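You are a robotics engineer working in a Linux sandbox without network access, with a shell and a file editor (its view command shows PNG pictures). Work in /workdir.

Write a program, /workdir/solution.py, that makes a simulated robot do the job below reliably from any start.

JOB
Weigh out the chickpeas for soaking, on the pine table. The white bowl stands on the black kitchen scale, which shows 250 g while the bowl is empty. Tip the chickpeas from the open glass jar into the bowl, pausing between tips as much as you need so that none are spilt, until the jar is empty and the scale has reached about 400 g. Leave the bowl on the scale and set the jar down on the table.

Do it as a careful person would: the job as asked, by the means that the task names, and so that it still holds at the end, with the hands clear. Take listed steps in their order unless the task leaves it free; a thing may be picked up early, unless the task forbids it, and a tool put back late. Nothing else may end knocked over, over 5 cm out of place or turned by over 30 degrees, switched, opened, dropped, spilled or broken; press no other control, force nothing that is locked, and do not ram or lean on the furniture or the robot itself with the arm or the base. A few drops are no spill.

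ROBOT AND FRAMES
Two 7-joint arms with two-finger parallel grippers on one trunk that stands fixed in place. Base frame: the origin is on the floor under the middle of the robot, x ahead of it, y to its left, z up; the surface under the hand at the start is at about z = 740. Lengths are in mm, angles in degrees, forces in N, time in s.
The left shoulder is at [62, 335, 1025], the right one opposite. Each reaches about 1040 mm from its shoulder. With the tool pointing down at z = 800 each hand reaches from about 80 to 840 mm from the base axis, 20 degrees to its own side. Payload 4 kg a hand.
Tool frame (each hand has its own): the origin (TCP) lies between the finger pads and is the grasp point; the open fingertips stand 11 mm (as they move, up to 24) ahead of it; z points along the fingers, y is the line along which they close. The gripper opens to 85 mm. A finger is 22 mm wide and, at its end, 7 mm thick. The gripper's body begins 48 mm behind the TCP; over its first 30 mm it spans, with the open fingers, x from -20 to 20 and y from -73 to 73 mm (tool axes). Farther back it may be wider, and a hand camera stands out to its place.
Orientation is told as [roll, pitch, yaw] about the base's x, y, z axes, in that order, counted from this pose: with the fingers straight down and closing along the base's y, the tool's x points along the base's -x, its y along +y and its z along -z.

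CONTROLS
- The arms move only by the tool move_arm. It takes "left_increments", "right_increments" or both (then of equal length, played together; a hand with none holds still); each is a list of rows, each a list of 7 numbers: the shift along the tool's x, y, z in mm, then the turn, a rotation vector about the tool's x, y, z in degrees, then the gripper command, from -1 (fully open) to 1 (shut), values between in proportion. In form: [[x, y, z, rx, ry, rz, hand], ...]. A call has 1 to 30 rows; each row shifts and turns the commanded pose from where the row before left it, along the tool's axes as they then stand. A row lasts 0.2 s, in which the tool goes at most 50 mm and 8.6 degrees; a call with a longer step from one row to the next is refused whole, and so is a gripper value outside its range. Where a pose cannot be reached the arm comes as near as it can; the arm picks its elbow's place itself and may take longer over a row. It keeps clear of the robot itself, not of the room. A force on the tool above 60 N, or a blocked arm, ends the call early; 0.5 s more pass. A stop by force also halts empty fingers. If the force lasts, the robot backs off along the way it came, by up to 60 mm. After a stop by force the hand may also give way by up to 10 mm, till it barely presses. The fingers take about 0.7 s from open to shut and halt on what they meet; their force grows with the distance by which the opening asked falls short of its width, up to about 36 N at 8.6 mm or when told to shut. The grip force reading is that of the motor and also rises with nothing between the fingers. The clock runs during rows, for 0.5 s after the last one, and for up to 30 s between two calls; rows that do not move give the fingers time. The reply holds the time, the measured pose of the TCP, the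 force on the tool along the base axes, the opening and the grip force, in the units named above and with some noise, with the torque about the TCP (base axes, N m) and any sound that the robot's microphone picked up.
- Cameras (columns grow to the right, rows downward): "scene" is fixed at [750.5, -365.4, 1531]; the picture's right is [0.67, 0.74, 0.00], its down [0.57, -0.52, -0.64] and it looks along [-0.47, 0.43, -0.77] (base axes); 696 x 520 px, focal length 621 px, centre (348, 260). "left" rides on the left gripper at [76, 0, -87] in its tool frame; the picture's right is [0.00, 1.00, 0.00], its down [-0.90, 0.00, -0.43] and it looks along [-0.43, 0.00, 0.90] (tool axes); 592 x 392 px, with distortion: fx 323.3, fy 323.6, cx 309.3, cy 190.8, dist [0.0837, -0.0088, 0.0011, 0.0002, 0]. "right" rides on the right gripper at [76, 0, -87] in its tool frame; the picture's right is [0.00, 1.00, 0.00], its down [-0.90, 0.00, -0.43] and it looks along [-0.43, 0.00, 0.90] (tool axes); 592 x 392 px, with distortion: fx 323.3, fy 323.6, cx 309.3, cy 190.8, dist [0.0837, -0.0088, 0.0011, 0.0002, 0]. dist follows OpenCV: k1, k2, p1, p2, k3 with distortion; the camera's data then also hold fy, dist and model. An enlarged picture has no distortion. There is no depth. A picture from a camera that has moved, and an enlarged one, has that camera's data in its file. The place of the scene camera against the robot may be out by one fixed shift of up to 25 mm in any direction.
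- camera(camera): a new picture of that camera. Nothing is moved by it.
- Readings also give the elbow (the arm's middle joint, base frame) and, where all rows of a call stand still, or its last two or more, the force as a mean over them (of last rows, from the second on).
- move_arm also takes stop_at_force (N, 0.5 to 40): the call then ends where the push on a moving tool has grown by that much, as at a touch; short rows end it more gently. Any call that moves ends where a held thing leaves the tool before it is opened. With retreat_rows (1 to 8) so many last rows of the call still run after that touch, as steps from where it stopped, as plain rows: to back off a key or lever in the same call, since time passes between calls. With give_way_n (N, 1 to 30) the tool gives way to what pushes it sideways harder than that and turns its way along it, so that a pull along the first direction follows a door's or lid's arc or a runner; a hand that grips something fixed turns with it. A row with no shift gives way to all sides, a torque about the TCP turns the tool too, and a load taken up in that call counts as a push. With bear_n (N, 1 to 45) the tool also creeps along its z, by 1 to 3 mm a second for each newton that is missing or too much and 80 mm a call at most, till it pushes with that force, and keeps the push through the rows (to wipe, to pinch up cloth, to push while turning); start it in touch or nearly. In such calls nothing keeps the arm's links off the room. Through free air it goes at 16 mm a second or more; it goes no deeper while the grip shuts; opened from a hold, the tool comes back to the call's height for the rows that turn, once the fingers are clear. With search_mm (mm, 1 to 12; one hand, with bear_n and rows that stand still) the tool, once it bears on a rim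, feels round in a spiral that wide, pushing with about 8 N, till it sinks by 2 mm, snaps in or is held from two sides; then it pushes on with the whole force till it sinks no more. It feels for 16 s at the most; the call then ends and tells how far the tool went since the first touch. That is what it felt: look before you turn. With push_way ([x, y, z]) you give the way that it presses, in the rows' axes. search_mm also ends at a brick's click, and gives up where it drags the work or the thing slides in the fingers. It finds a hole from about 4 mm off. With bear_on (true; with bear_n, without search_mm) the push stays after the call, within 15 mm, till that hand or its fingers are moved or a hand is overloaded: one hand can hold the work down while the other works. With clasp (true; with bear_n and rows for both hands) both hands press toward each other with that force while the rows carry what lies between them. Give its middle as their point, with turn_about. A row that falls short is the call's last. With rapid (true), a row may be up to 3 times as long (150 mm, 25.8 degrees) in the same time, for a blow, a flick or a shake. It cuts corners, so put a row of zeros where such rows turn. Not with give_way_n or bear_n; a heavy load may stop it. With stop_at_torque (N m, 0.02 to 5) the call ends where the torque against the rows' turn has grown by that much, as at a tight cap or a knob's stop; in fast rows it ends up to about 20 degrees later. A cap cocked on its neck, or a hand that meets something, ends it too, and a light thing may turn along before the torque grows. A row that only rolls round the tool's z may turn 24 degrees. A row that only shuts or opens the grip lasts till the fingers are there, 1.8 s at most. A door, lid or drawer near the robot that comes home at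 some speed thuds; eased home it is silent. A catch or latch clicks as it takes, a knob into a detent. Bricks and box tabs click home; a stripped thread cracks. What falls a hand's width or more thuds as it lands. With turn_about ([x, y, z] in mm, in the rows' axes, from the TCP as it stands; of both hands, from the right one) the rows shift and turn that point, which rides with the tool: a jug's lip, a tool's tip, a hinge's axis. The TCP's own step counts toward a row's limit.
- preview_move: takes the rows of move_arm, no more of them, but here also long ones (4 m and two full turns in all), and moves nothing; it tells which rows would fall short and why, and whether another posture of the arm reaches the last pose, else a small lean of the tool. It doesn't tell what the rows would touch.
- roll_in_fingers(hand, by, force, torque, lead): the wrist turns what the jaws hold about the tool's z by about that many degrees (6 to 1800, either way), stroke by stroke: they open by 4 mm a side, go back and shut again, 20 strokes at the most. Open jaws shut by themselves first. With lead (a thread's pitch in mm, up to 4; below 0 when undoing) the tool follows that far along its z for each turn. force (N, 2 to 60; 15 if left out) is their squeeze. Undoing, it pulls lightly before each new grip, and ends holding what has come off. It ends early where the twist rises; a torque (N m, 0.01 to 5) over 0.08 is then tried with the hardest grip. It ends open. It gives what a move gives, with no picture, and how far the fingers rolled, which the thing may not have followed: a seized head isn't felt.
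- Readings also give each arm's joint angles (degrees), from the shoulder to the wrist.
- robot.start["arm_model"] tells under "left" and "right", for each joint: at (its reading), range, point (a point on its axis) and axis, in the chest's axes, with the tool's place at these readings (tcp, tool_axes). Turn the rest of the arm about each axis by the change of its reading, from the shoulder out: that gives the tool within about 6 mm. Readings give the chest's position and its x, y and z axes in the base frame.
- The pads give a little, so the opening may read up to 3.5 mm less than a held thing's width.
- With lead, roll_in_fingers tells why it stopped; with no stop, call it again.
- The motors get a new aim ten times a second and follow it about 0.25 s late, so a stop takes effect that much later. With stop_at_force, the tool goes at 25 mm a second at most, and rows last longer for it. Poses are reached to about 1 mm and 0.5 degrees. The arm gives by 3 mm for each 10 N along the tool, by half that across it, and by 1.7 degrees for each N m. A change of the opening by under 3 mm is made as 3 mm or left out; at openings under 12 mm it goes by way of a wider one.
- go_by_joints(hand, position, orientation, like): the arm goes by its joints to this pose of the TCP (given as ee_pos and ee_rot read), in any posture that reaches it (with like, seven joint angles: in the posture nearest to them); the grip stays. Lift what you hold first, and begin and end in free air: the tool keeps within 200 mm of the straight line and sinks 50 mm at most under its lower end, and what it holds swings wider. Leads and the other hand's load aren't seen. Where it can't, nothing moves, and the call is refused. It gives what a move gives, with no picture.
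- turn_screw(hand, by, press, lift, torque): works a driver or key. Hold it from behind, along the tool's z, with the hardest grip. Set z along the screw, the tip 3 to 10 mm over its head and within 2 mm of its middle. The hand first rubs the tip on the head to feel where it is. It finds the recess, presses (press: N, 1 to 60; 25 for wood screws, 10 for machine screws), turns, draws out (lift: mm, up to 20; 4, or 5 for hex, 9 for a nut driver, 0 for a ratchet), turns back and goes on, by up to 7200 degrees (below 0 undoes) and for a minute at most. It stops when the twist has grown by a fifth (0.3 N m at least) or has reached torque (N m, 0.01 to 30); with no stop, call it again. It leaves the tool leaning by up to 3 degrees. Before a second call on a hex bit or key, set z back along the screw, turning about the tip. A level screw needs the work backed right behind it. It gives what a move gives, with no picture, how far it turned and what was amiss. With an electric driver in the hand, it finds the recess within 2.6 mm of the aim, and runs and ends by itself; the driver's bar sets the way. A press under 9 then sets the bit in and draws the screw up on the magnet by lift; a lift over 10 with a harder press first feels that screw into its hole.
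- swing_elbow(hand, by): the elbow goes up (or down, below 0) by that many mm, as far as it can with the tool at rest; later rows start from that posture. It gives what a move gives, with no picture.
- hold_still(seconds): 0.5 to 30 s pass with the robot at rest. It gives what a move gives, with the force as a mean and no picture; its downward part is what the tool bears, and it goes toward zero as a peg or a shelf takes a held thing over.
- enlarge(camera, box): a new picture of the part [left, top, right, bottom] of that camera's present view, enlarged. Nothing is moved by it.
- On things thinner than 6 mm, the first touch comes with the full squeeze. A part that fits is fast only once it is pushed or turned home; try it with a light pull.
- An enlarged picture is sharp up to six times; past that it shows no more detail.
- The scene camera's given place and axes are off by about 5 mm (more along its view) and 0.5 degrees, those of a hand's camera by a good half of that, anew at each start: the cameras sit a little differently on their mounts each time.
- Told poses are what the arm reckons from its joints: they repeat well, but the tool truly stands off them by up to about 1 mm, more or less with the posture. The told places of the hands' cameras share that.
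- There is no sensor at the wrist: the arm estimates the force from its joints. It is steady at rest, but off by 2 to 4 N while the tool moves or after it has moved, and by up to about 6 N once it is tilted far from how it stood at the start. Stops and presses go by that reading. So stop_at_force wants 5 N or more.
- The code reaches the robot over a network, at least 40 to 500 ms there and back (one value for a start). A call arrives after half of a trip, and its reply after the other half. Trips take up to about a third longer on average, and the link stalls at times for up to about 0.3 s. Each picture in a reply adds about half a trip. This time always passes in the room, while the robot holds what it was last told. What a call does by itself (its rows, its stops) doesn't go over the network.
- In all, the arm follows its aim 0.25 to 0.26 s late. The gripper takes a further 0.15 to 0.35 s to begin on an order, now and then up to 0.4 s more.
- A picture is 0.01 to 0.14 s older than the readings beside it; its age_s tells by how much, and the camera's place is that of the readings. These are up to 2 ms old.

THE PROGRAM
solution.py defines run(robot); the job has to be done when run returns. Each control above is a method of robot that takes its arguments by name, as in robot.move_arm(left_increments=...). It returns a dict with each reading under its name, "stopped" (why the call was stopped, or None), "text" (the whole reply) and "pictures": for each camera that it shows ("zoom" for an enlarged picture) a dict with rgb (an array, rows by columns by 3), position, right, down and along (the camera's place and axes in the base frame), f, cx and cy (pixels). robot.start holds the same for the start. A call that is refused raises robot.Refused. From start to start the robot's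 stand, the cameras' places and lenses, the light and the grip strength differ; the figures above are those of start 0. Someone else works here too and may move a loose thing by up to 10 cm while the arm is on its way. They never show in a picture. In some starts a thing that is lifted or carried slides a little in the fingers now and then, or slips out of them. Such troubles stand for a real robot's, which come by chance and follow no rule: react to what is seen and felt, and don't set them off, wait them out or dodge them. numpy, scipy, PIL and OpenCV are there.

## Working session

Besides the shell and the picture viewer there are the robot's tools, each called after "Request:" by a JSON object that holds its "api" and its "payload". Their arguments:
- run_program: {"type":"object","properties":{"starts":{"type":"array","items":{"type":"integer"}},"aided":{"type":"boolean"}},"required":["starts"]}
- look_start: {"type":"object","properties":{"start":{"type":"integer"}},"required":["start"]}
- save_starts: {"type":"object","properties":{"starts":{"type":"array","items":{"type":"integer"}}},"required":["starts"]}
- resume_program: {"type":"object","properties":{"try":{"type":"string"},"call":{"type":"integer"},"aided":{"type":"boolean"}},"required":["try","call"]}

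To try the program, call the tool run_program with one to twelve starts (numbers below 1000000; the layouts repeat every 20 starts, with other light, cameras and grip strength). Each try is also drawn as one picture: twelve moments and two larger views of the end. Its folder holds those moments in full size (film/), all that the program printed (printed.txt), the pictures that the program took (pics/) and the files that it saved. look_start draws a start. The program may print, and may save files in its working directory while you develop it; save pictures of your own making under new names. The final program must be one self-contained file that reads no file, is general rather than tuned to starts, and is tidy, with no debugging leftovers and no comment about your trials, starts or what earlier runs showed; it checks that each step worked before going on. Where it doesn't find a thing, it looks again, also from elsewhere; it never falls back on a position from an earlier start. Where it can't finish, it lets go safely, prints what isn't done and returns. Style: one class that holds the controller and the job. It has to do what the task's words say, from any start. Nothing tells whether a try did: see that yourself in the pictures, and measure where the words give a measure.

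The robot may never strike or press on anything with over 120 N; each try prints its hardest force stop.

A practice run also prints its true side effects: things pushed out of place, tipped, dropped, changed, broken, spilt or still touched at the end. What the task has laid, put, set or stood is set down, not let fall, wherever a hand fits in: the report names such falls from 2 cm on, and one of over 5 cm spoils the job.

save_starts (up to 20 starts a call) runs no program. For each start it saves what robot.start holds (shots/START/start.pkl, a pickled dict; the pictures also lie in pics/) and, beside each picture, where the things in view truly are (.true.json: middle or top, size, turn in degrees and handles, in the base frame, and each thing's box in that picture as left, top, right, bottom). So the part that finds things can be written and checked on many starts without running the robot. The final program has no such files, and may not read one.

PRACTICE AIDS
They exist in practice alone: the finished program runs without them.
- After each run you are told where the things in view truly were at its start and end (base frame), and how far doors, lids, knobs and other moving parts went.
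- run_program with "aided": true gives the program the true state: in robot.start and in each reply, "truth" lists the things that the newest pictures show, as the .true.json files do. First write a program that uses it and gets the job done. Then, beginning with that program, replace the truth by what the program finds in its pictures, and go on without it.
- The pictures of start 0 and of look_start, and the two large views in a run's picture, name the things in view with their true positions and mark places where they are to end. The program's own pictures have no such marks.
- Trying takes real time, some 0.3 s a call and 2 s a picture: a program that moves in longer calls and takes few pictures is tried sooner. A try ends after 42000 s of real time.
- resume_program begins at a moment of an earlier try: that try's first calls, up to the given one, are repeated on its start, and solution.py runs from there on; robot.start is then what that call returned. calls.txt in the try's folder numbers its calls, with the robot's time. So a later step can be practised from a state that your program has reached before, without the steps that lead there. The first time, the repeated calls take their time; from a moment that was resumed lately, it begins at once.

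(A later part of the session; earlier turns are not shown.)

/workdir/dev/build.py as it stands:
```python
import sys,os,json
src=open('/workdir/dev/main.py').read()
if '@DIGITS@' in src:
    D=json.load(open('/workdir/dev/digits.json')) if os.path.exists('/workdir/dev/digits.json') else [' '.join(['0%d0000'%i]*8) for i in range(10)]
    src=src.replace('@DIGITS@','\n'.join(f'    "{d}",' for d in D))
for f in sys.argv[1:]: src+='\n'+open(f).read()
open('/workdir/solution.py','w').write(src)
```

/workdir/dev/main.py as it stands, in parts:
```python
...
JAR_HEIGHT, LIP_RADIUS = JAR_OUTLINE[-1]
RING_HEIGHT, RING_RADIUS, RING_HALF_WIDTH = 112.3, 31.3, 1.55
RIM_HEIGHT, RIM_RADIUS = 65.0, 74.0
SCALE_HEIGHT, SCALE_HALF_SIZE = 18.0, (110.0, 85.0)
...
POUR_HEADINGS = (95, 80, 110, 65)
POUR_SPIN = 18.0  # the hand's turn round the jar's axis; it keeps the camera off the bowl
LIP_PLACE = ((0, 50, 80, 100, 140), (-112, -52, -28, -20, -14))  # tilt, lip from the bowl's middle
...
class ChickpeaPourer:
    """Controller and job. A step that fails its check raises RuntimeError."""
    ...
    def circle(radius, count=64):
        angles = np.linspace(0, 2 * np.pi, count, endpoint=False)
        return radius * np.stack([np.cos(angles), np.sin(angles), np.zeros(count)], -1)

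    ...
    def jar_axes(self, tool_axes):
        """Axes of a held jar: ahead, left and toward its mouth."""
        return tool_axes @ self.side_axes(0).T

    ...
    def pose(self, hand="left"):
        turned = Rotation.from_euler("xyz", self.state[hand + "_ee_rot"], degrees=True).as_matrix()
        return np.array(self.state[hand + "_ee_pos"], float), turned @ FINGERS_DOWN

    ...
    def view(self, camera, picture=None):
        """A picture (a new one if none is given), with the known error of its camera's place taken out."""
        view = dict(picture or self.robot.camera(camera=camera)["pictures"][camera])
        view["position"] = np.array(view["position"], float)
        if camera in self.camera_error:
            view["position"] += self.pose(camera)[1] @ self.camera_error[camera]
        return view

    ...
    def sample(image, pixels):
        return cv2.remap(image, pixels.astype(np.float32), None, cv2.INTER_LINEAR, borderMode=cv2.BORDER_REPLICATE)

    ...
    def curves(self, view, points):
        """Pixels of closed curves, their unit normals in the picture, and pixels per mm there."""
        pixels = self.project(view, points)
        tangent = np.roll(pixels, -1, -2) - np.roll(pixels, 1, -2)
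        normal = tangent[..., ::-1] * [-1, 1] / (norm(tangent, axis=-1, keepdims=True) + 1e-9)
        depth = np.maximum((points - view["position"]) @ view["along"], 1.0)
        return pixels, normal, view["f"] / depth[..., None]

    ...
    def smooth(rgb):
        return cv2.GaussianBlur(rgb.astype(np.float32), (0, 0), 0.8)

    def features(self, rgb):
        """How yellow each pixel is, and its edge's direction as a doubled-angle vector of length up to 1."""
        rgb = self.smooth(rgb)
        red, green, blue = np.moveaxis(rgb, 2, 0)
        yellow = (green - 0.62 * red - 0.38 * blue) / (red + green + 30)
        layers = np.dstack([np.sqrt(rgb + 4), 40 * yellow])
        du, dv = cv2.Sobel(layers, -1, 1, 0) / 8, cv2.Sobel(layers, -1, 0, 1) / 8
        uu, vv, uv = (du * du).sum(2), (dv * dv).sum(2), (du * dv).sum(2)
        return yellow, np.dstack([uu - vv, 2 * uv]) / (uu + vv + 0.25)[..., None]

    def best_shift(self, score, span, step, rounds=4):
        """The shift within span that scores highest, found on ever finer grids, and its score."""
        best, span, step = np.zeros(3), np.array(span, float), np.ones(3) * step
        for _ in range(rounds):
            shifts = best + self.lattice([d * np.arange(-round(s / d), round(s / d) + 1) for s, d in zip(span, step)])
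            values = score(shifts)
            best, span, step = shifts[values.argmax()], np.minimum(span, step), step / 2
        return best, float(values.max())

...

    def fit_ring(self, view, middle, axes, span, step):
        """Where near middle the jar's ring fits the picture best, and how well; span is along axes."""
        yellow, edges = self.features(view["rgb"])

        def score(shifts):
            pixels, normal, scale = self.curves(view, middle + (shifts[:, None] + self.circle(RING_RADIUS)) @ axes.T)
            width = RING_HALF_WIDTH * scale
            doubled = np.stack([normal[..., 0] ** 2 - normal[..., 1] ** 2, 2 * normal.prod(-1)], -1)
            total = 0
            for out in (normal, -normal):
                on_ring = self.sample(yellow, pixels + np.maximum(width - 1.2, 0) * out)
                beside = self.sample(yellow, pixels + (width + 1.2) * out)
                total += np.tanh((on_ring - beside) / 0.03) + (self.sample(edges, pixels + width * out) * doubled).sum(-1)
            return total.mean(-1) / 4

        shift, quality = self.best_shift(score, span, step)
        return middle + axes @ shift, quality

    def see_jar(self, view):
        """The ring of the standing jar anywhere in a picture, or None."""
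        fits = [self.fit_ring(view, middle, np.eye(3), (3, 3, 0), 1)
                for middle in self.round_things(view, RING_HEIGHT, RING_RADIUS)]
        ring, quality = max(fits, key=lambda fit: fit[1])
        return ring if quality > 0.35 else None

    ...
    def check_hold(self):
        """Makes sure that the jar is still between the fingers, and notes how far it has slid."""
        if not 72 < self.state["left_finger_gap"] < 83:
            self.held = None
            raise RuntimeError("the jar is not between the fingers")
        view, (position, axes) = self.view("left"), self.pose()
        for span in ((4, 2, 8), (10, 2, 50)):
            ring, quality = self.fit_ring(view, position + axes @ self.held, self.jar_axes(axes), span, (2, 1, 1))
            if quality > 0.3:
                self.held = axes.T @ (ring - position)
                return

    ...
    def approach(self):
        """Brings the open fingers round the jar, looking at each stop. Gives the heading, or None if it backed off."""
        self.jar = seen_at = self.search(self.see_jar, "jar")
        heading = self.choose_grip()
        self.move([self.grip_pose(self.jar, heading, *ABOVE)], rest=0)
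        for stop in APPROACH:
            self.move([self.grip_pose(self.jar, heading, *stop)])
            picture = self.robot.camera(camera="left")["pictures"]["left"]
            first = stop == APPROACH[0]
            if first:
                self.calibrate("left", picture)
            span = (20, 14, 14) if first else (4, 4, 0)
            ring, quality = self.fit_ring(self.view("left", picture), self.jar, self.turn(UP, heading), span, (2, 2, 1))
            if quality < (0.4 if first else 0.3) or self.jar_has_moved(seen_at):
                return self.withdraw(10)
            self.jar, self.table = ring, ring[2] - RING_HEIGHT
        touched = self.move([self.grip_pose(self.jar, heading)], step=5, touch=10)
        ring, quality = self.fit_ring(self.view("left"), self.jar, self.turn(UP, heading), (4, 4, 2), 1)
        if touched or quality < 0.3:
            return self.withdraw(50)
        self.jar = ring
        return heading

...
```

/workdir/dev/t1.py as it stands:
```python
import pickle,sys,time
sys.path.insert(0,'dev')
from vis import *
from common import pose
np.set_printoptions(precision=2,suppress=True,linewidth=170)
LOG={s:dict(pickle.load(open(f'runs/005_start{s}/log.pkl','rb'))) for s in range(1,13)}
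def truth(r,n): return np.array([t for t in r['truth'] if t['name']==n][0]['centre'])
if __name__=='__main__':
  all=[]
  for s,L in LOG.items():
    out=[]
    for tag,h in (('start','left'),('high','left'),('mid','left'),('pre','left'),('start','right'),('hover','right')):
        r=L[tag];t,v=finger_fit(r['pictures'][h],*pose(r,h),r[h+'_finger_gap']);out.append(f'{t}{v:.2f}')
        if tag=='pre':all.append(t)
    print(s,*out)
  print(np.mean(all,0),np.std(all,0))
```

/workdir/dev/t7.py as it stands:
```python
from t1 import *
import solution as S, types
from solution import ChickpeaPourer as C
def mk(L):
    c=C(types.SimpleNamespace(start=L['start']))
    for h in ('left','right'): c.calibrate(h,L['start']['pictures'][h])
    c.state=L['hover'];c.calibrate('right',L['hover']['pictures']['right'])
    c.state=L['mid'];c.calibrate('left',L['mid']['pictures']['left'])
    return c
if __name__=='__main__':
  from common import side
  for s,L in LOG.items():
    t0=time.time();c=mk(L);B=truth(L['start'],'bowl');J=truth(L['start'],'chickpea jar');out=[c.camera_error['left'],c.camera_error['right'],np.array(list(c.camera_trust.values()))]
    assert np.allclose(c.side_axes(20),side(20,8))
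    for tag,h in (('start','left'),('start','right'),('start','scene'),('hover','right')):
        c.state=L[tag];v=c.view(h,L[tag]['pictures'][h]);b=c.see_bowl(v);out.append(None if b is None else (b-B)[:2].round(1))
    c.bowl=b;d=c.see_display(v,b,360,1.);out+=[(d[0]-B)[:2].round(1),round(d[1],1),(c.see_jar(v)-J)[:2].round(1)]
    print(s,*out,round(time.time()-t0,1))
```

View /tmp/m.png

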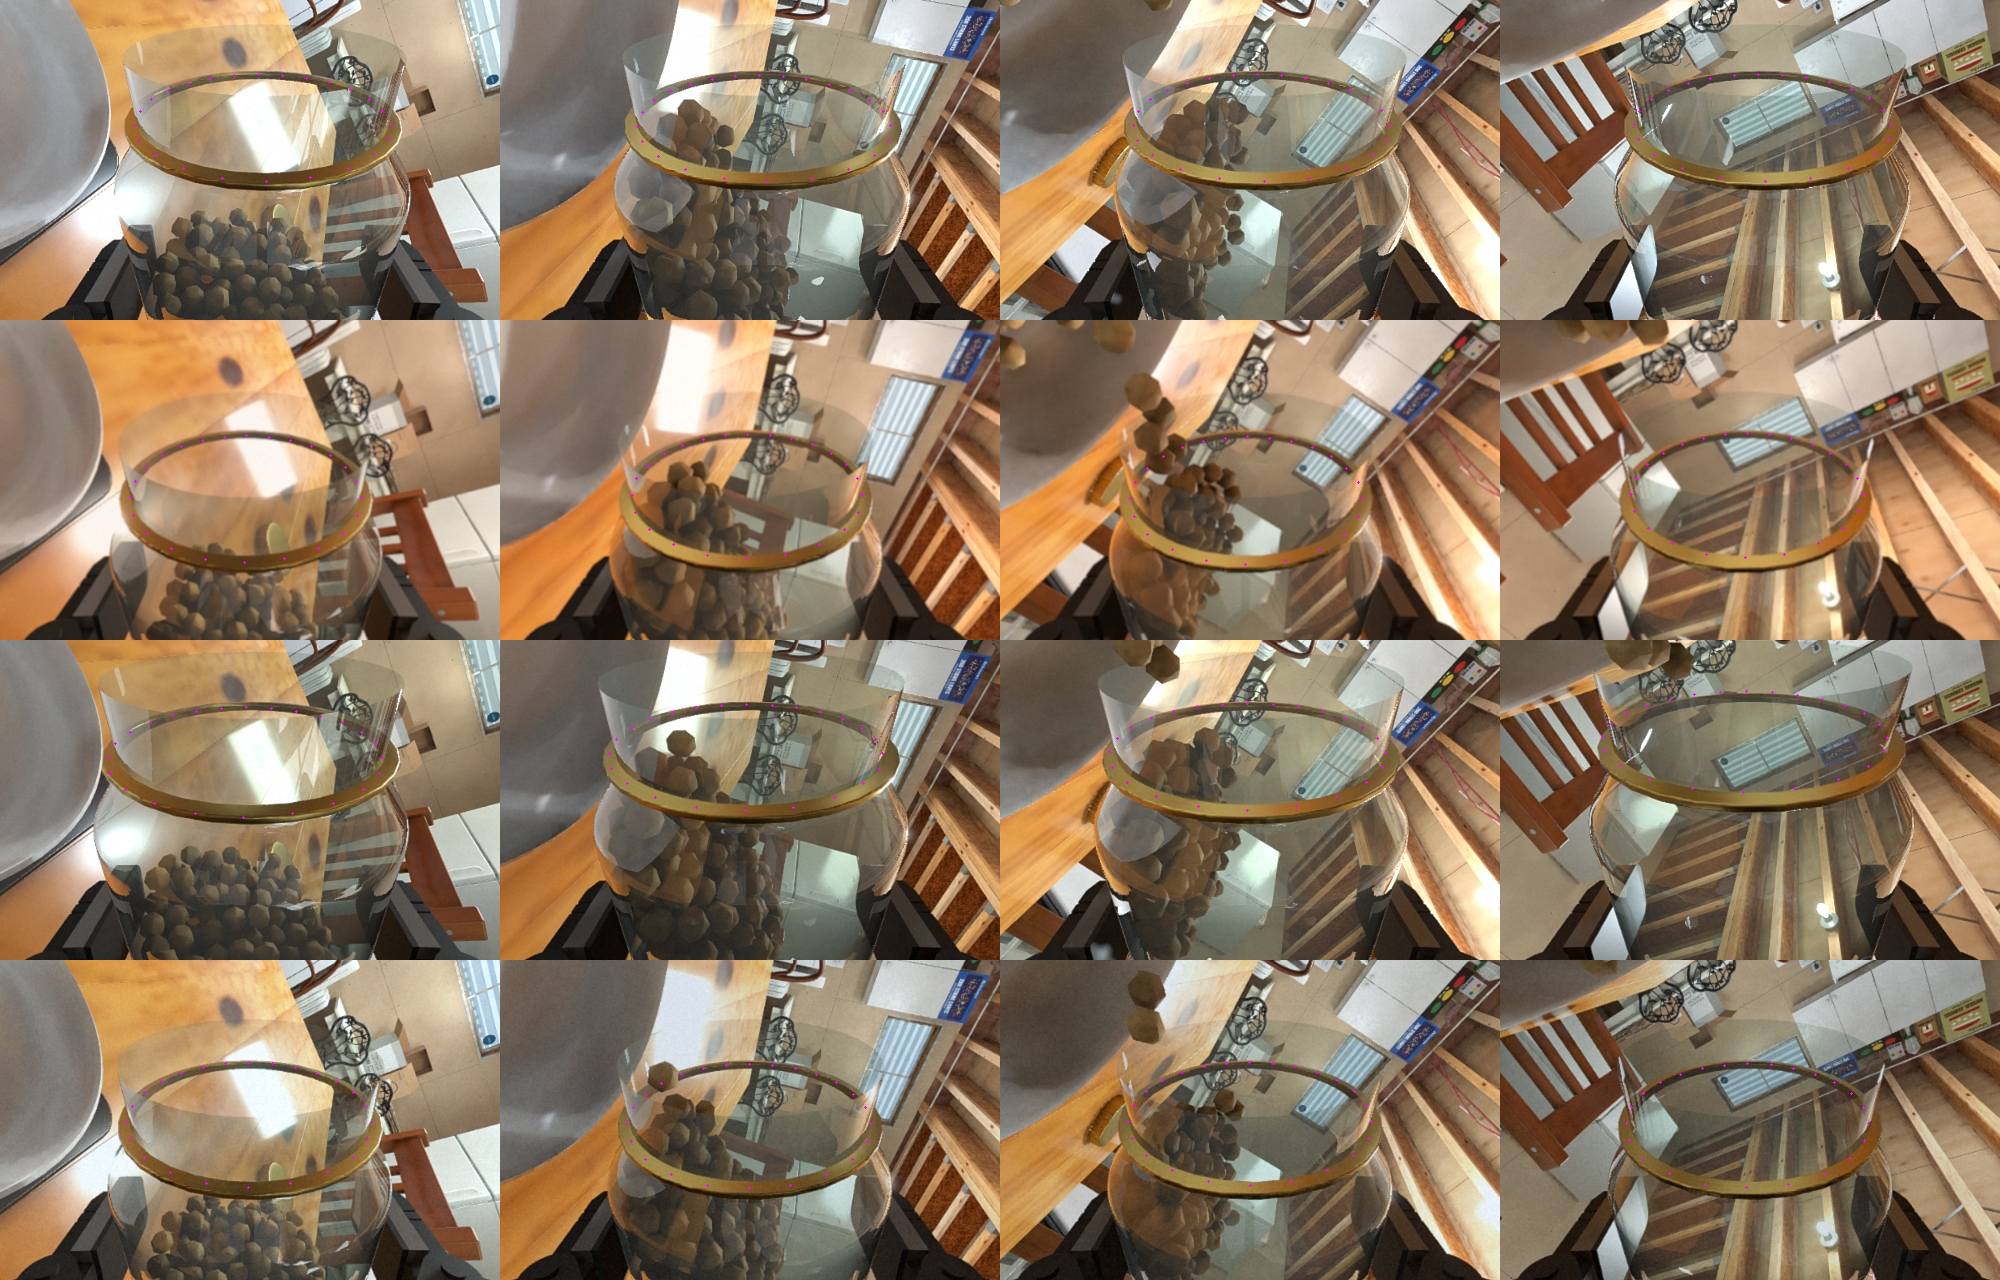

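```bash
cd /workdir; cat > dev/t10.py <<'E'
from t7 import *
from numpy.linalg import norm
V=[]
for s,L in LOG.items():
    c=mk(L)
    for tag in ('hover','mid','pre','near','shut','tilt0','tilt60','tilt100','tilt120','tilt150'):
        h='right' if tag=='hover' else 'left'
        c.state=L[tag];P,A=c.pose();v=c.view(h,L[tag]['pictures'][h]);JA=c.jar_axes(A) if h=='left' else np.eye(3)
        V.append((tag,v,truth(L[tag],'chickpea jar')+48.3*JA[:,2],JA))
def feat(rgb,k,c0,eps):
    rgb=c.smooth(rgb);r,g,b=np.moveaxis(rgb,2,0)
    y=(g-0.62*r-0.38*b)/(r+g+30)
    if k: y=np.minimum(y,k*((g-b)/(r+g+30)-c0))
    layers=np.dstack([np.sqrt(rgb+4),40*y])
    du,dv=cv2.Sobel(layers,-1,1,0)/8,cv2.Sobel(layers,-1,0,1)/8
    uu,vv,uv=(du*du).sum(2),(dv*dv).sum(2),(du*dv).sum(2)
    return y,np.dstack([uu-vv,2*uv])/(uu+vv+eps)[...,None]
def fit(view,F,middle,axes,span,step,R,a,b,soft,wy):
    yellow,edges=F;U=c.circle(1)
    def score(shifts):
        pts=middle+(shifts[:,None]+R*U)@axes.T
        pixels,normal,scale=c.curves(view,pts)
        ray=(middle+R*U@axes.T-view['position'])@axes
        el=ray[:,2]**2/(ray[:,2]**2+(ray*U).sum(1)**2)
        width=np.sqrt(a*a*el+b*b*(1-el))[:,None]*scale
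        doubled=np.stack([normal[...,0]**2-normal[...,1]**2,2*normal.prod(-1)],-1)
        total=0
        for out in (normal,-normal):
            on=c.sample(yellow,pixels+np.maximum(width-soft,0)*out);be=c.sample(yellow,pixels+(width+soft)*out)
            total+=wy*np.tanh((on-be)/0.03)+(1-wy)*(c.sample(edges,pixels+width*out)*doubled).sum(-1)
        return total.mean(-1)/2
    sh,q=c.best_shift(score,span,step)
    return middle+axes@sh,q
def trial(k=0,c0=0,eps=.25,R=31.3,a=1.55,b=1.55,soft=1.2,wy=.5):
    rng=np.random.default_rng(0);res={}
    for tag,v,tr,JA in V:
        F=feat(v['rgb'],k,c0,eps)
        r,q=fit(v,F,tr+rng.uniform(-2,2,3),JA,(6,3,5) if tag!='hover' else (5,5,0),(2,1,1),R,a,b,soft,wy)
        _,q0=fit(v,F,tr+JA@([0,0,-14] if tag!='hover' else [15,0,0]),JA,(4,2,6) if tag!='hover' else (5,5,0),(2,1,1),R,a,b,soft,wy)
        res.setdefault(tag if tag not in('tilt60','tilt100','tilt120','tilt150') else 'T',[]).append([*(JA.T@(r-tr)),q,q0])
    print(k,c0,eps,R,a,b,soft,wy)
    for tag,x in res.items():
        x=np.array(x);print(f'   {tag}: {x[:,:3].mean(0).round(1)}{x[:,:3].std(0).round(1)} q {x[:,3].min():.2f} {x[:,3].mean():.2f} null {x[:,4].max():.2f}',end='\n' if tag in('pre','tilt0','T') else '')
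if __name__=='__main__':
    trial();trial(.5,.17);trial(.5,.12);trial(.5,.17,a=1.9,b=1.3);trial(.5,.17,a=1.9,b=1.3,soft=1.8);trial(.5,.17,a=2.2,b=1.3,soft=1.8);trial(.5,.17,a=1.9,b=1.1,soft=1.8)
E
time python3 dev/t10.py
```

```text
0 0 0.25 31.3 1.55 1.55 1.2 0.5
   hover: [ 2.4  0.5 -1. ][1.1 1.2 1.2] q 0.43 0.48 null 0.24   mid: [-1.  -0.7  0.8][0.8 0.9 0.8] q 0.57 0.61 null 0.26   pre: [ 3.   0.2 -1. ][2.  0.9 0.7] q 0.39 0.42 null 0.19
   near: [ 1.   0.1 -0.6][1.3 0.8 0.7] q 0.39 0.41 null 0.13   shut: [-0.8 -0.   0. ][0.9 0.9 0.6] q 0.43 0.46 null 0.14   tilt0: [-0.7  0.3  0.3][0.9 0.6 0.6] q 0.40 0.44 null 0.20
   T: [ 1.   0.1 -1. ][3.4 1.  2.2] q 0.20 0.26 null 0.25
0.5 0.17 0.25 31.3 1.55 1.55 1.2 0.5
   hover: [ 0.   1.7 -1. ][1.2 1.3 1.2] q 0.37 0.42 null 0.26   mid: [-3.1 -0.8  1.2][7.4 1.9 3.3] q 0.40 0.43 null 0.31   pre: [ 2.5 -0.1 -1.1][2.1 1.  0.8] q 0.32 0.37 null 0.18
   near: [ 0.9 -0.7 -0.8][1.2 0.7 0.7] q 0.35 0.39 null 0.14   shut: [-0.7 -0.3 -0.1][1.2 0.9 0.6] q 0.39 0.42 null 0.15   tilt0: [-0.1  0.6 -0. ][1.3 0.6 0.9] q 0.30 0.34 null 0.22
   T: [-1.4 -0.1  0.1][1.3 0.7 0.7] q 0.38 0.45 null 0.24
0.5 0.12 0.25 31.3 1.55 1.55 1.2 0.5
   hover: [ 1.1  1.6 -1. ][1.1 1.5 1.2] q 0.39 0.42 null 0.25   mid: [-1.4 -0.4  0.7][5.5 1.7 2.7] q 0.46 0.49 null 0.26   pre: [ 3.1  0.3 -1.1][2.2 0.9 0.8] q 0.32 0.37 null 0.18
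   near: [ 0.8 -0.3 -0.7][1.5 0.7 0.7] q 0.33 0.38 null 0.13   shut: [-0.5 -0.2 -0.1][1.1 0.9 0.6] q 0.41 0.45 null 0.15   tilt0: [-0.6  0.5  0.3][1.  0.8 0.6] q 0.32 0.38 null 0.19
   T: [-0.7 -0.2 -0.1][1.9 0.7 0.8] q 0.30 0.38 null 0.23
0.5 0.17 0.25 31.3 1.9 1.3 1.2 0.5
   hover: [ 0.   1.7 -1. ][1.1 1.3 1.2] q 0.37 0.43 null 0.25   mid: [-1.1 -0.4  0.3][8.4 2.  3.8] q 0.41 0.43 null 0.30   pre: [ 0.3 -0.5 -0.7][2.7 0.9 0.9] q 0.32 0.37 null 0.18
   near: [ 0.5 -0.6 -0.6][0.9 0.6 0.6] q 0.36 0.40 null 0.14   shut: [-0.8 -0.4 -0.1][0.8 0.8 0.5] q 0.44 0.47 null 0.14   tilt0: [-0.4  0.3  0. ][1.2 0.8 0.8] q 0.33 0.36 null 0.21
   T: [-1.2 -0.1 -0. ][1.4 0.7 0.7] q 0.36 0.47 null 0.24
0.5 0.17 0.25 31.3 1.9 1.3 1.8 0.5
   hover: [ 0.   1.7 -1. ][1.  1.3 1.2] q 0.38 0.46 null 0.26   mid: [-4.2 -1.2  1.8][7.5 1.8 3.5] q 0.43 0.47 null 0.30   pre: [-1.3 -0.9 -0.3][2.7 1.1 1.1] q 0.34 0.38 null 0.19
   near: [ 0.2 -0.7 -0.6][1.  0.6 0.6] q 0.36 0.41 null 0.15   shut: [-0.8 -0.4 -0.1][0.8 0.8 0.5] q 0.46 0.50 null 0.15   tilt0: [-0.5  0.2  0. ][1.3 0.8 0.8] q 0.32 0.37 null 0.23
   T: [-1.2 -0.1  0. ][1.4 0.7 0.7] q 0.37 0.50 null 0.24
0.5 0.17 0.25 31.3 2.2 1.3 1.8 0.5
   hover: [ 0.8  1.3 -1. ][1.1 1.5 1.2] q 0.36 0.46 null 0.26   mid: [-2.5 -0.8  0.9][7.5 2.  3.3] q 0.44 0.46 null 0.28   pre: [ 0.1 -0.7 -0.6][1.3 0.7 0.7] q 0.34 0.39 null 0.18
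   near: [-0.1 -0.6 -0.5][0.6 0.6 0.6] q 0.38 0.43 null 0.14   shut: [-0.7 -0.3 -0.1][0.7 0.8 0.5] q 0.48 0.51 null 0.13   tilt0: [-0.6  0.   0.1][1.  0.7 0.6] q 0.34 0.40 null 0.20
   T: [-1.3 -0.1  0. ][1.1 0.6 0.6] q 0.41 0.50 null 0.26
0.5 0.17 0.25 31.3 1.9 1.1 1.8 0.5
   hover: [ 0.   1.7 -1. ][1.  1.3 1.2] q 0.38 0.46 null 0.26   mid: [-3.8 -1.   1.5][7.2 1.6 3.4] q 0.43 0.48 null 0.31   pre: [-1.9 -1.2 -0.3][1.4 0.7 0.8] q 0.34 0.39 null 0.19
   near: [ 1.1 -1.  -1.1][3.4 0.6 1.4] q 0.37 0.40 null 0.15   shut: [-0.8 -0.4 -0.1][0.8 0.8 0.5] q 0.45 0.50 null 0.15   tilt0: [-0.5  0.2  0. ][1.2 0.8 0.7] q 0.31 0.36 null 0.18
   T: [-1.4 -0.1  0.1][1.1 0.7 0.6] q 0.39 0.49 null 0.23
real	0m35.577s
user	0m35.202s
sys	0m0.680s
```

```bash
cd /workdir; python3 - <<'E'
s=open('dev/t10.py').read()
s=s.replace("    if k: y=np.minimum(y,k*((g-b)/(r+g+30)-c0))\n","    y2=np.minimum(y,k*((g-b)/(r+g+30)-c0))\n")
s=s.replace("return y,np.dstack","return np.dstack([y,y2]),np.dstack")
s=s.replace("(c.sample(edges,pixels+width*out)*doubled).sum(-1)","(c.sample(edges,pixels+width*out)*doubled).sum(-1,keepdims=True)")
s=s.replace("total.mean(-1)/2","total.mean(1).max(-1)/2")
s=s[:s.index("if __name__")]+"""if __name__=='__main__':
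    for R,a,b,so in ((31.3,2.2,1.3,1.8),(31.5,2.2,1.3,1.8),(31.5,2.5,1.3,1.8),(31.5,2.2,1.45,1.8),(31.5,2.2,1.3,1.4)): trial(.5,.17,R=R,a=a,b=b,soft=so)
"""
open('dev/t10.py','w').write(s)
E
time python3 dev/t10.py
```

```text
0.5 0.17 0.25 31.3 2.2 1.3 1.8 0.5
   hover: [ 2.2  0.6 -1. ][1.1 1.2 1.2] q 0.51 0.55 null 0.26   mid: [-0.3 -0.5  0.4][0.7 0.9 0.8] q 0.62 0.65 null 0.31   pre: [ 3.9  0.4 -1.2][2.2 1.1 0.7] q 0.42 0.45 null 0.20
   near: [ 0.8 -0.1 -0.6][1.4 0.7 0.7] q 0.42 0.45 null 0.14   shut: [-0.7 -0.2 -0. ][0.7 0.8 0.6] q 0.50 0.53 null 0.14   tilt0: [-0.6  0.1  0.3][0.8 0.6 0.6] q 0.48 0.51 null 0.21
   T: [-1.3 -0.1  0. ][1.1 0.6 0.6] q 0.41 0.50 null 0.27
0.5 0.17 0.25 31.5 2.2 1.3 1.8 0.5
   hover: [ 2.1  0.7 -1. ][1.1 1.2 1.2] q 0.52 0.55 null 0.26   mid: [ 1.  -0.5 -0.3][0.7 0.9 0.8] q 0.62 0.65 null 0.32   pre: [ 4.9  0.4 -1.4][2.3 1.1 0.7] q 0.42 0.45 null 0.21
   near: [ 1.8  0.  -0.8][1.3 0.8 0.6] q 0.42 0.45 null 0.14   shut: [-0.2 -0.2 -0.3][0.7 0.8 0.5] q 0.50 0.53 null 0.14   tilt0: [-0.   0.1  0. ][0.7 0.6 0.6] q 0.48 0.51 null 0.25
   T: [-0.8 -0.1 -0.2][1.1 0.6 0.6] q 0.41 0.50 null 0.28
0.5 0.17 0.25 31.5 2.5 1.3 1.8 0.5
   hover: [ 2.   0.7 -1. ][1.1 1.3 1.2] q 0.53 0.56 null 0.27   mid: [ 1.3 -0.4 -0.5][1.  0.9 0.9] q 0.61 0.63 null 0.30   pre: [ 5.1  0.3 -1.5][2.8 1.1 1. ] q 0.42 0.45 null 0.21
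   near: [ 2.   0.  -0.9][1.4 0.8 0.6] q 0.42 0.45 null 0.14   shut: [ 0.2 -0.2 -0.4][0.8 0.8 0.6] q 0.47 0.50 null 0.12   tilt0: [ 0.7  0.1 -0.2][0.5 0.6 0.6] q 0.47 0.51 null 0.21
   T: [-0.4 -0.1 -0.4][1.  0.6 0.6] q 0.37 0.47 null 0.29
0.5 0.17 0.25 31.5 2.2 1.45 1.8 0.5
   hover: [ 2.1  0.7 -1. ][1.1 1.2 1.2] q 0.52 0.55 null 0.26   mid: [ 0.8 -0.5 -0.2][0.6 0.9 0.7] q 0.62 0.64 null 0.31   pre: [ 5.1  0.4 -1.5][2.2 1.1 0.7] q 0.42 0.45 null 0.21
   near: [ 1.9  0.  -0.9][1.3 0.8 0.6] q 0.42 0.45 null 0.14   shut: [-0.1 -0.1 -0.3][0.8 0.9 0.6] q 0.48 0.51 null 0.20   tilt0: [ 0.3  0.1 -0.1][0.7 0.6 0.6] q 0.47 0.50 null 0.25
   T: [-0.7 -0.1 -0.2][1.  0.6 0.6] q 0.40 0.49 null 0.31
0.5 0.17 0.25 31.5 2.2 1.3 1.4 0.5
   hover: [ 2.1  0.6 -1. ][1.1 1.2 1.2] q 0.51 0.54 null 0.26   mid: [ 0.8 -0.5 -0.2][0.7 0.9 0.7] q 0.59 0.62 null 0.31   pre: [ 5.2  0.4 -1.5][2.  1.  0.7] q 0.41 0.43 null 0.20
   near: [ 1.8  0.  -0.8][1.3 0.8 0.6] q 0.41 0.43 null 0.13   shut: [-0.2 -0.2 -0.3][0.7 0.9 0.5] q 0.48 0.51 null 0.13   tilt0: [0.  0.2 0. ][0.7 0.6 0.6] q 0.45 0.48 null 0.27
   T: [-0.7 -0.1 -0.2][1.  0.6 0.6] q 0.40 0.48 null 0.28
real	0m27.809s
user	0m27.397s
sys	0m0.728s
```

```bash
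cd /workdir; python3 - <<'E'
s=open('dev/main.py').read()
def rep(a,b):
    global s
    assert s.count(a)==1,a
    s=s.replace(a,b)
rep("RING_HEIGHT, RING_RADIUS, RING_HALF_WIDTH = 112.3, 31.3, 1.55\n","RING_HEIGHT, RING_RADIUS = 112.3, 31.35\nRING_HALF_WIDTH, RING_HALF_HEIGHT = 2.2, 1.3\nRING_SEEN = 0.36  # the least quality of a fit that counts as seeing the ring\n")
a=s.index("    def features(self, rgb):");b=s.index("    def best_shift")
s=s[:a]+'''    def features(self, rgb):
        """Two measures of gold (against pine, and against grey too), and edge directions as doubled angles."""
        rgb = self.smooth(rgb)
        red, green, blue = np.moveaxis(rgb, 2, 0)
        yellow = (green - 0.62 * red - 0.38 * blue) / (red + green + 30)
        warm = 0.5 * (green - blue) / (red + green + 30) - 0.085
        layers = np.dstack([np.sqrt(rgb + 4), 40 * yellow])
        du, dv = cv2.Sobel(layers, -1, 1, 0) / 8, cv2.Sobel(layers, -1, 0, 1) / 8
        uu, vv, uv = (du * du).sum(2), (dv * dv).sum(2), (du * dv).sum(2)
        edges = np.dstack([uu - vv, 2 * uv]) / (uu + vv + 0.25)[..., None]
        return np.dstack([yellow, np.minimum(yellow, warm)]), edges

'''+s[b:]
a=s.index("    def fit_ring(");b=s.index("    def see_jar")
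s=s[:a]+'''    def fit_ring(self, view, middle, axes, span, step):
        """Where near middle the jar's ring fits the picture best, and how well; span is along axes."""
        gold, edges = self.features(view["rgb"])
        ring = self.circle(RING_RADIUS)
        rays = (middle - view["position"]) @ axes + ring
        slope = np.arctan2(rays[:, 2], (rays * ring).sum(1) / RING_RADIUS)
        half_width = np.hypot(RING_HALF_WIDTH * np.sin(slope), RING_HALF_HEIGHT * np.cos(slope))[:, None]

        def score(shifts):
            pixels, normal, scale = self.curves(view, middle + (shifts[:, None] + ring) @ axes.T)
            doubled = np.stack([normal[..., 0] ** 2 - normal[..., 1] ** 2, 2 * normal.prod(-1)], -1)
            width, total = half_width * scale, 0
            for out in (normal, -normal):
                on_ring = self.sample(gold, pixels + np.maximum(width - 1.8, 0) * out)
                beside = self.sample(gold, pixels + (width + 1.8) * out)
                aligned = (self.sample(edges, pixels + width * out) * doubled).sum(-1, keepdims=True)
                total += np.tanh((on_ring - beside) / 0.03) + aligned
            return total.mean(1).max(-1) / 4

        shift, quality = self.best_shift(score, span, step)
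        return middle + axes @ shift, quality

'''+s[b:]
rep("quality > 0.35 else","quality > RING_SEEN + 0.04 else")
rep("if quality > 0.3:","if quality > RING_SEEN:")
rep("quality < (0.4 if first else 0.3)","quality < RING_SEEN")
rep("touched or quality < 0.3","touched or quality < RING_SEEN")
rep("POUR_SPIN = 18.0","POUR_SPIN = 24.0")
open('dev/main.py','w').write(s)
E
cat > dev/dbg.py <<'E'

# ---------------- dev only
import time as _t, pickle as _p
np.set_printoptions(precision=1,suppress=True,linewidth=200)
class _Proxy:
    def __init__(s,r): s.r=r; s.start=r.start; s.Refused=r.Refused; s.T={}; s.f=open('dbg.txt','w'); s.see(r.start); s.n=0
    def see(s,q):
        for t in q.get('truth',[]) or []: s.T[t['name']]=t
    def log(s,*a): print(*a,file=s.f,flush=True)
    def __getattr__(s,n):
        def call(**k):
            q=getattr(s.r,n)(**k); s.see(q); s.n+=1
            if n=='preview_move': s.log(s.n,'  preview',q['text'][:150])
            elif 'left_ee_pos' in q and n!='camera':
                j=s.T.get('chickpea jar',{})
                s.log(s.n,' ',n,q['time_s'],q['stopped'],q['left_ee_pos'],[round(x) for x in q['left_joint angles']],'F',q['left_wrist_force'],'gap',q['left_finger_gap'],'jar',j.get('centre'),j.get('tilt'),[l for l in q['text'].split('\n') if not l.startswith(('left','right','chest','time','truth'))] )
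            return q
        return call
def _wrap(name):
    f=getattr(ChickpeaPourer,name)
    def g(self,*a,**k):
        t0=_t.process_time(); out=f(self,*a,**k)
        o=out
        if name=='fit_ring':
            if a[3]==(3,3,0): return out
            o=(out[0],round(out[1],2),a[3])
        if name=='check_hold': o=(self.held,self.tilt)
        if name=='calibrate': o=(self.camera_error,self.camera_trust)
        self.robot.log(self.robot.n,name,o,'cpu %.1f'%(_t.process_time()-t0)); return out
    setattr(ChickpeaPourer,name,g)
for _n in 'calibrate fit_ring see_jar see_bowl see_display read_scale check_hold choose_grip approach jar_looks_empty'.split(): _wrap(_n)
def run(robot):
    ChickpeaPourer(_Proxy(robot)).run()
E
python3 dev/build.py dev/dbg.py; python3 -c "import solution"
```

```text
(no output)
```

Request:
{"api": "run_program", "payload": {"starts": [10,12,2], "aided": true}}

```text
start 10: the program crashed; ended at 86 s after 52 calls; force stops 0; side effects: pea jar tipped; pea jar is still touched; picture: runs/012_start10/film.png
truly, at the start (base frame, mm): chickpea jar middle [530.0, -60.0, 804.0], turned -90.0 degrees; bowl middle [548.0, 150.0, 781.0], turned -90.0 degrees; kitchen scale tare button middle [444.0, 95.0, 759.0], slid to -0.0 (shut 0.0, open 2.0)
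truly, at the end (base frame, mm): chickpea jar middle [547.0, 128.0, 879.0], turned 63.0 degrees; bowl middle [548.0, 150.0, 781.0], turned -90.0 degrees; kitchen scale middle [530.0, 150.0, 749.0], turned -90.0 degrees; kitchen scale tare button middle [444.0, 95.0, 759.0], slid to -0.0 (shut 0.0, open 2.0); lid middle [800.0, -120.0, 747.0], turned -90.0 degrees
truly, parts that move: kitchen scale tare button slides from 0 (shut) to 2 (open) mm: -0 at the start, -0 to -0 on the way, -0 at the end
  c /= stddev[:, None]
  c /= stddev[None, :]
The scale shows None g.
Traceback (most recent call last):
  File "solution.py", line 604, in run
    ChickpeaPourer(_Proxy(robot)).run()
    ~~~~~~~~~~~~~~~~~~~~~~~~~~~~~~~~~^^
  File "solution.py", line 562, in run
    self.pour()
    ~~~~~~~~~^^
  File "solution.py", line 535, in pour
    self.move([self.pour_pose(tilt, shift) for tilt, shift in zip(tilts, circuit)], step=15, rest=4)
    ~~~~~~~~~^^^^^^^^^^^^^^^^^^^^^^^^^^^^^^^^^^^^^^^^^^^^^^^^^^^^^^^^^^^^^^^^^^^^^^^^^^^^^^^^^^^^^^^
  File "solution.py", line 189, in move
    raise RuntimeError(f"the {hand} arm fell short of its aim")
RuntimeError: the left arm fell short of its aim

start 12: the program ran to its end; ended at 128 s after 77 calls; force stops 0; side effects: none; picture: runs/012_start12/film.png
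truly, at the start (base frame, mm): chickpea jar middle [530.0, -160.0, 804.0], turned -90.0 degrees; bowl middle [548.0, 50.0, 781.0], turned -90.0 degrees; kitchen scale tare button middle [444.0, -5.0, 759.0], slid to -0.0 (shut 0.0, open 2.0); kitchen scale middle [530.0, 50.0, 749.0], turned -90.0 degrees
truly, at the end (base frame, mm): chickpea jar middle [530.0, -161.0, 804.0], turned -97.0 degrees; bowl middle [548.0, 50.0, 781.0], turned -90.0 degrees; kitchen scale tare button middle [444.0, -5.0, 759.0], slid to -0.0 (shut 0.0, open 2.0); kitchen scale middle [530.0, 50.0, 749.0], turned -90.0 degrees
truly, parts that move: kitchen scale tare button slides from 0 (shut) to 2 (open) mm: -0 at the start, -0 to -0 on the way, -0 at the end
  c /= stddev[:, None]
  c /= stddev[None, :]
The scale shows None g.
True None

start 2: the program ran to its end; ended at 179 s after 129 calls; force stops 0; side effects: none; picture: runs/012_start2/film.png
truly, at the start (base frame, mm): chickpea jar middle [530.0, -110.0, 804.0], turned -90.0 degrees; bowl middle [548.0, 100.0, 781.0], turned -90.0 degrees; kitchen scale tare button middle [444.0, 45.0, 759.0], slid to -0.0 (shut 0.0, open 2.0); kitchen scale middle [530.0, 100.0, 749.0], turned -90.0 degrees
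truly, at the end (base frame, mm): chickpea jar middle [532.0, -110.0, 804.0], turned -90.0 degrees; bowl middle [548.0, 100.0, 781.0], turned -90.0 degrees; kitchen scale tare button middle [444.0, 45.0, 759.0], slid to -0.0 (shut 0.0, open 2.0); kitchen scale middle [530.0, 100.0, 749.0], turned -90.0 degrees
truly, parts that move: kitchen scale tare button slides from 0 (shut) to 2 (open) mm: -0 at the start, -0 to -0 on the way, -0 at the end
  c /= stddev[:, None]
  c /= stddev[None, :]
The scale shows None g.
True None
```

```bash
cd /workdir; grep -v "see_display\|see_bowl" runs/012_start10/dbg.txt | cut -c1-230 | tail -42
```

```text
23   move_arm 30.1 None [520.6, -61.0, 797.3] [78, 73, 13, 104, -74, -70, 0] F [-0.6, 2.7, 3.0] gap 79.2 jar [530.0, -60.0, 804.0] 0 []
24 fit_ring (array([528.8, -61. , 851.3]), 0.55, (4, 2, 8)) cpu 0.0
24 check_hold (array([54.6,  0.1,  0.7]), None) cpu 0.1
25   move_arm 32.1 None [520.9, -60.7, 808.2] [78, 71, 13, 105, -74, -69, 1] F [-1.0, 3.6, -0.6] gap 79.2 jar [530.0, -60.0, 815.0] 0 []
26 fit_ring (array([529.6, -60.6, 862.3]), 0.55, (4, 2, 8)) cpu 0.0
26 check_hold (array([54.8, -0. ,  0.9]), None) cpu 0.1
29   preview every row is in reach
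30   move_arm 36.5 None [554.4, 0.5, 808.5] [70, 74, 10, 83, -103, -77, 25] F [-3.7, 2.5, -0.2] gap 79.2 jar [562.0, 6.0, 815.0] 0 []
31 fit_ring (array([561.9,   4.6, 862.3]), 0.52, (4, 2, 8)) cpu 0.0
31 check_hold (array([54.4,  0.1,  1.2]), 0) cpu 0.0
32   move_arm 40.8 None [553.2, 12.1, 822.5] [68, 60, 9, 102, -92, -59, -19] F [-2.1, 1.5, -0.7] gap 79.2 jar [561.0, 20.0, 825.0] 40 []
33 fit_ring (array([557.4,  49.3, 861.8]), 0.49, (4, 2, 8)) cpu 0.0
33 check_hold (array([54.3,  0.1,  0.2]), 40) cpu 0.1
34   move_arm 44.7 None [550.9, 38.6, 852.6] [61, 50, 8, 121, -62, -56, -72] F [-0.6, 2.0, -2.4] gap 79.2 jar [559.0, 47.0, 851.0] 75 []
35 fit_ring (array([553.6,  91.8, 862.8]), 0.49, (4, 2, 8)) cpu 0.0
35 check_hold (array([54.2, -0.1,  0.7]), 75) cpu 0.1
36   move_arm 48.0 None [548.7, 65.4, 864.4] [49, 50, 2, 133, -39, -70, -108] F [-1.6, 2.7, -2.2] gap 79.2 jar [556.0, 72.0, 860.0] 100 []
37 fit_ring (array([551. , 118.4, 851.7]), 0.49, (4, 2, 8)) cpu 0.0
37 check_hold (array([54.5, -0.4,  0.2]), 100) cpu 0.1
38   move_arm 53.2 None [573.6, 68.3, 875.9] [44, 49, 2, 132, -33, -69, -110] F [-0.9, 1.3, -3.6] gap 79.2 jar [581.0, 75.0, 871.0] 104 []
39 fit_ring (array([576.4, 120. , 859.3]), 0.44, (4, 2, 8)) cpu 0.0
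39 check_hold (array([54.4, -0.4,  0.7]), 104) cpu 0.0
40   move_arm 58.2 None [571.7, 73.1, 875.8] [42, 50, 1, 134, -30, -73, -115] F [-1.4, -0.5, -2.5] gap 79.2 jar [580.0, 79.0, 871.0] 108 []
41 fit_ring (array([574.9, 123.6, 856. ]), 0.44, (4, 2, 8)) cpu 0.0
41 check_hold (array([54.4, -0.1,  0.7]), 108) cpu 0.1
42   move_arm 63.2 None [571.9, 76.4, 876.7] [40, 51, 0, 135, -27, -76, -120] F [-0.6, 1.4, -1.5] gap 79.2 jar [580.0, 82.0, 872.0] 112 []
43 fit_ring (array([574.5, 125.5, 853.4]), 0.43, (4, 2, 8)) cpu 0.0
43 check_hold (array([54.4, -0. ,  0.2]), 112) cpu 0.1
44   move_arm 68.2 None [571.9, 82.4, 877.1] [38, 53, -1, 136, -24, -81, -124] F [0.6, 0.8, -1.8] gap 79.2 jar [580.0, 88.0, 872.0] 116 []
45 fit_ring (array([575.5, 129.5, 850.6]), 0.47, (4, 2, 8)) cpu 0.0
45 check_hold (array([54.1, -0. ,  0.7]), 116) cpu 0.1
46   move_arm 73.3 None [570.8, 86.6, 879.3] [35, 54, -2, 137, -22, -84, -127] F [-2.5, 1.4, -0.4] gap 79.2 jar [579.0, 92.0, 874.0] 120 []
47 fit_ring (array([574. , 132.1, 849.7]), 0.47, (4, 2, 8)) cpu 0.1
47 check_hold (array([54.3, -0.1,  0.4]), 120) cpu 0.1
48   move_arm 78.3 None [570.8, 92.4, 881.8] [26, 56, -11, 138, -19, -91, -124] F [-0.9, 3.6, -1.5] gap 79.2 jar [578.0, 100.0, 874.0] 125 []
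49 fit_ring (array([576.2, 137.3, 847.1]), 0.37, (4, 2, 8)) cpu 0.0
49 check_hold (array([57. ,  0.2,  2.3]), 124) cpu 0.1
50   move_arm 83.9 None [568.6, 95.9, 886.8] [-3, 75, -52, 138, -9, -104, -86] F [0.1, 0.7, -2.0] gap 79.2 jar [575.0, 103.0, 878.0] 129 []
51 fit_ring (array([573.2, 138. , 848.8]), 0.36, (4, 2, 8)) cpu 0.1
51 fit_ring (array([573.2, 138. , 848.8]), 0.36, (10, 2, 50)) cpu 0.1
51 check_hold (array([57. ,  0.2,  2.3]), 128) cpu 0.2
52   move_arm 86.1 None [539.9, 120.7, 887.9] [-6, 80, -53, 145, -5, -113, -82] F [0.0, 1.0, -0.3] gap 79.2 jar [547.0, 128.0, 879.0] 129 []
```

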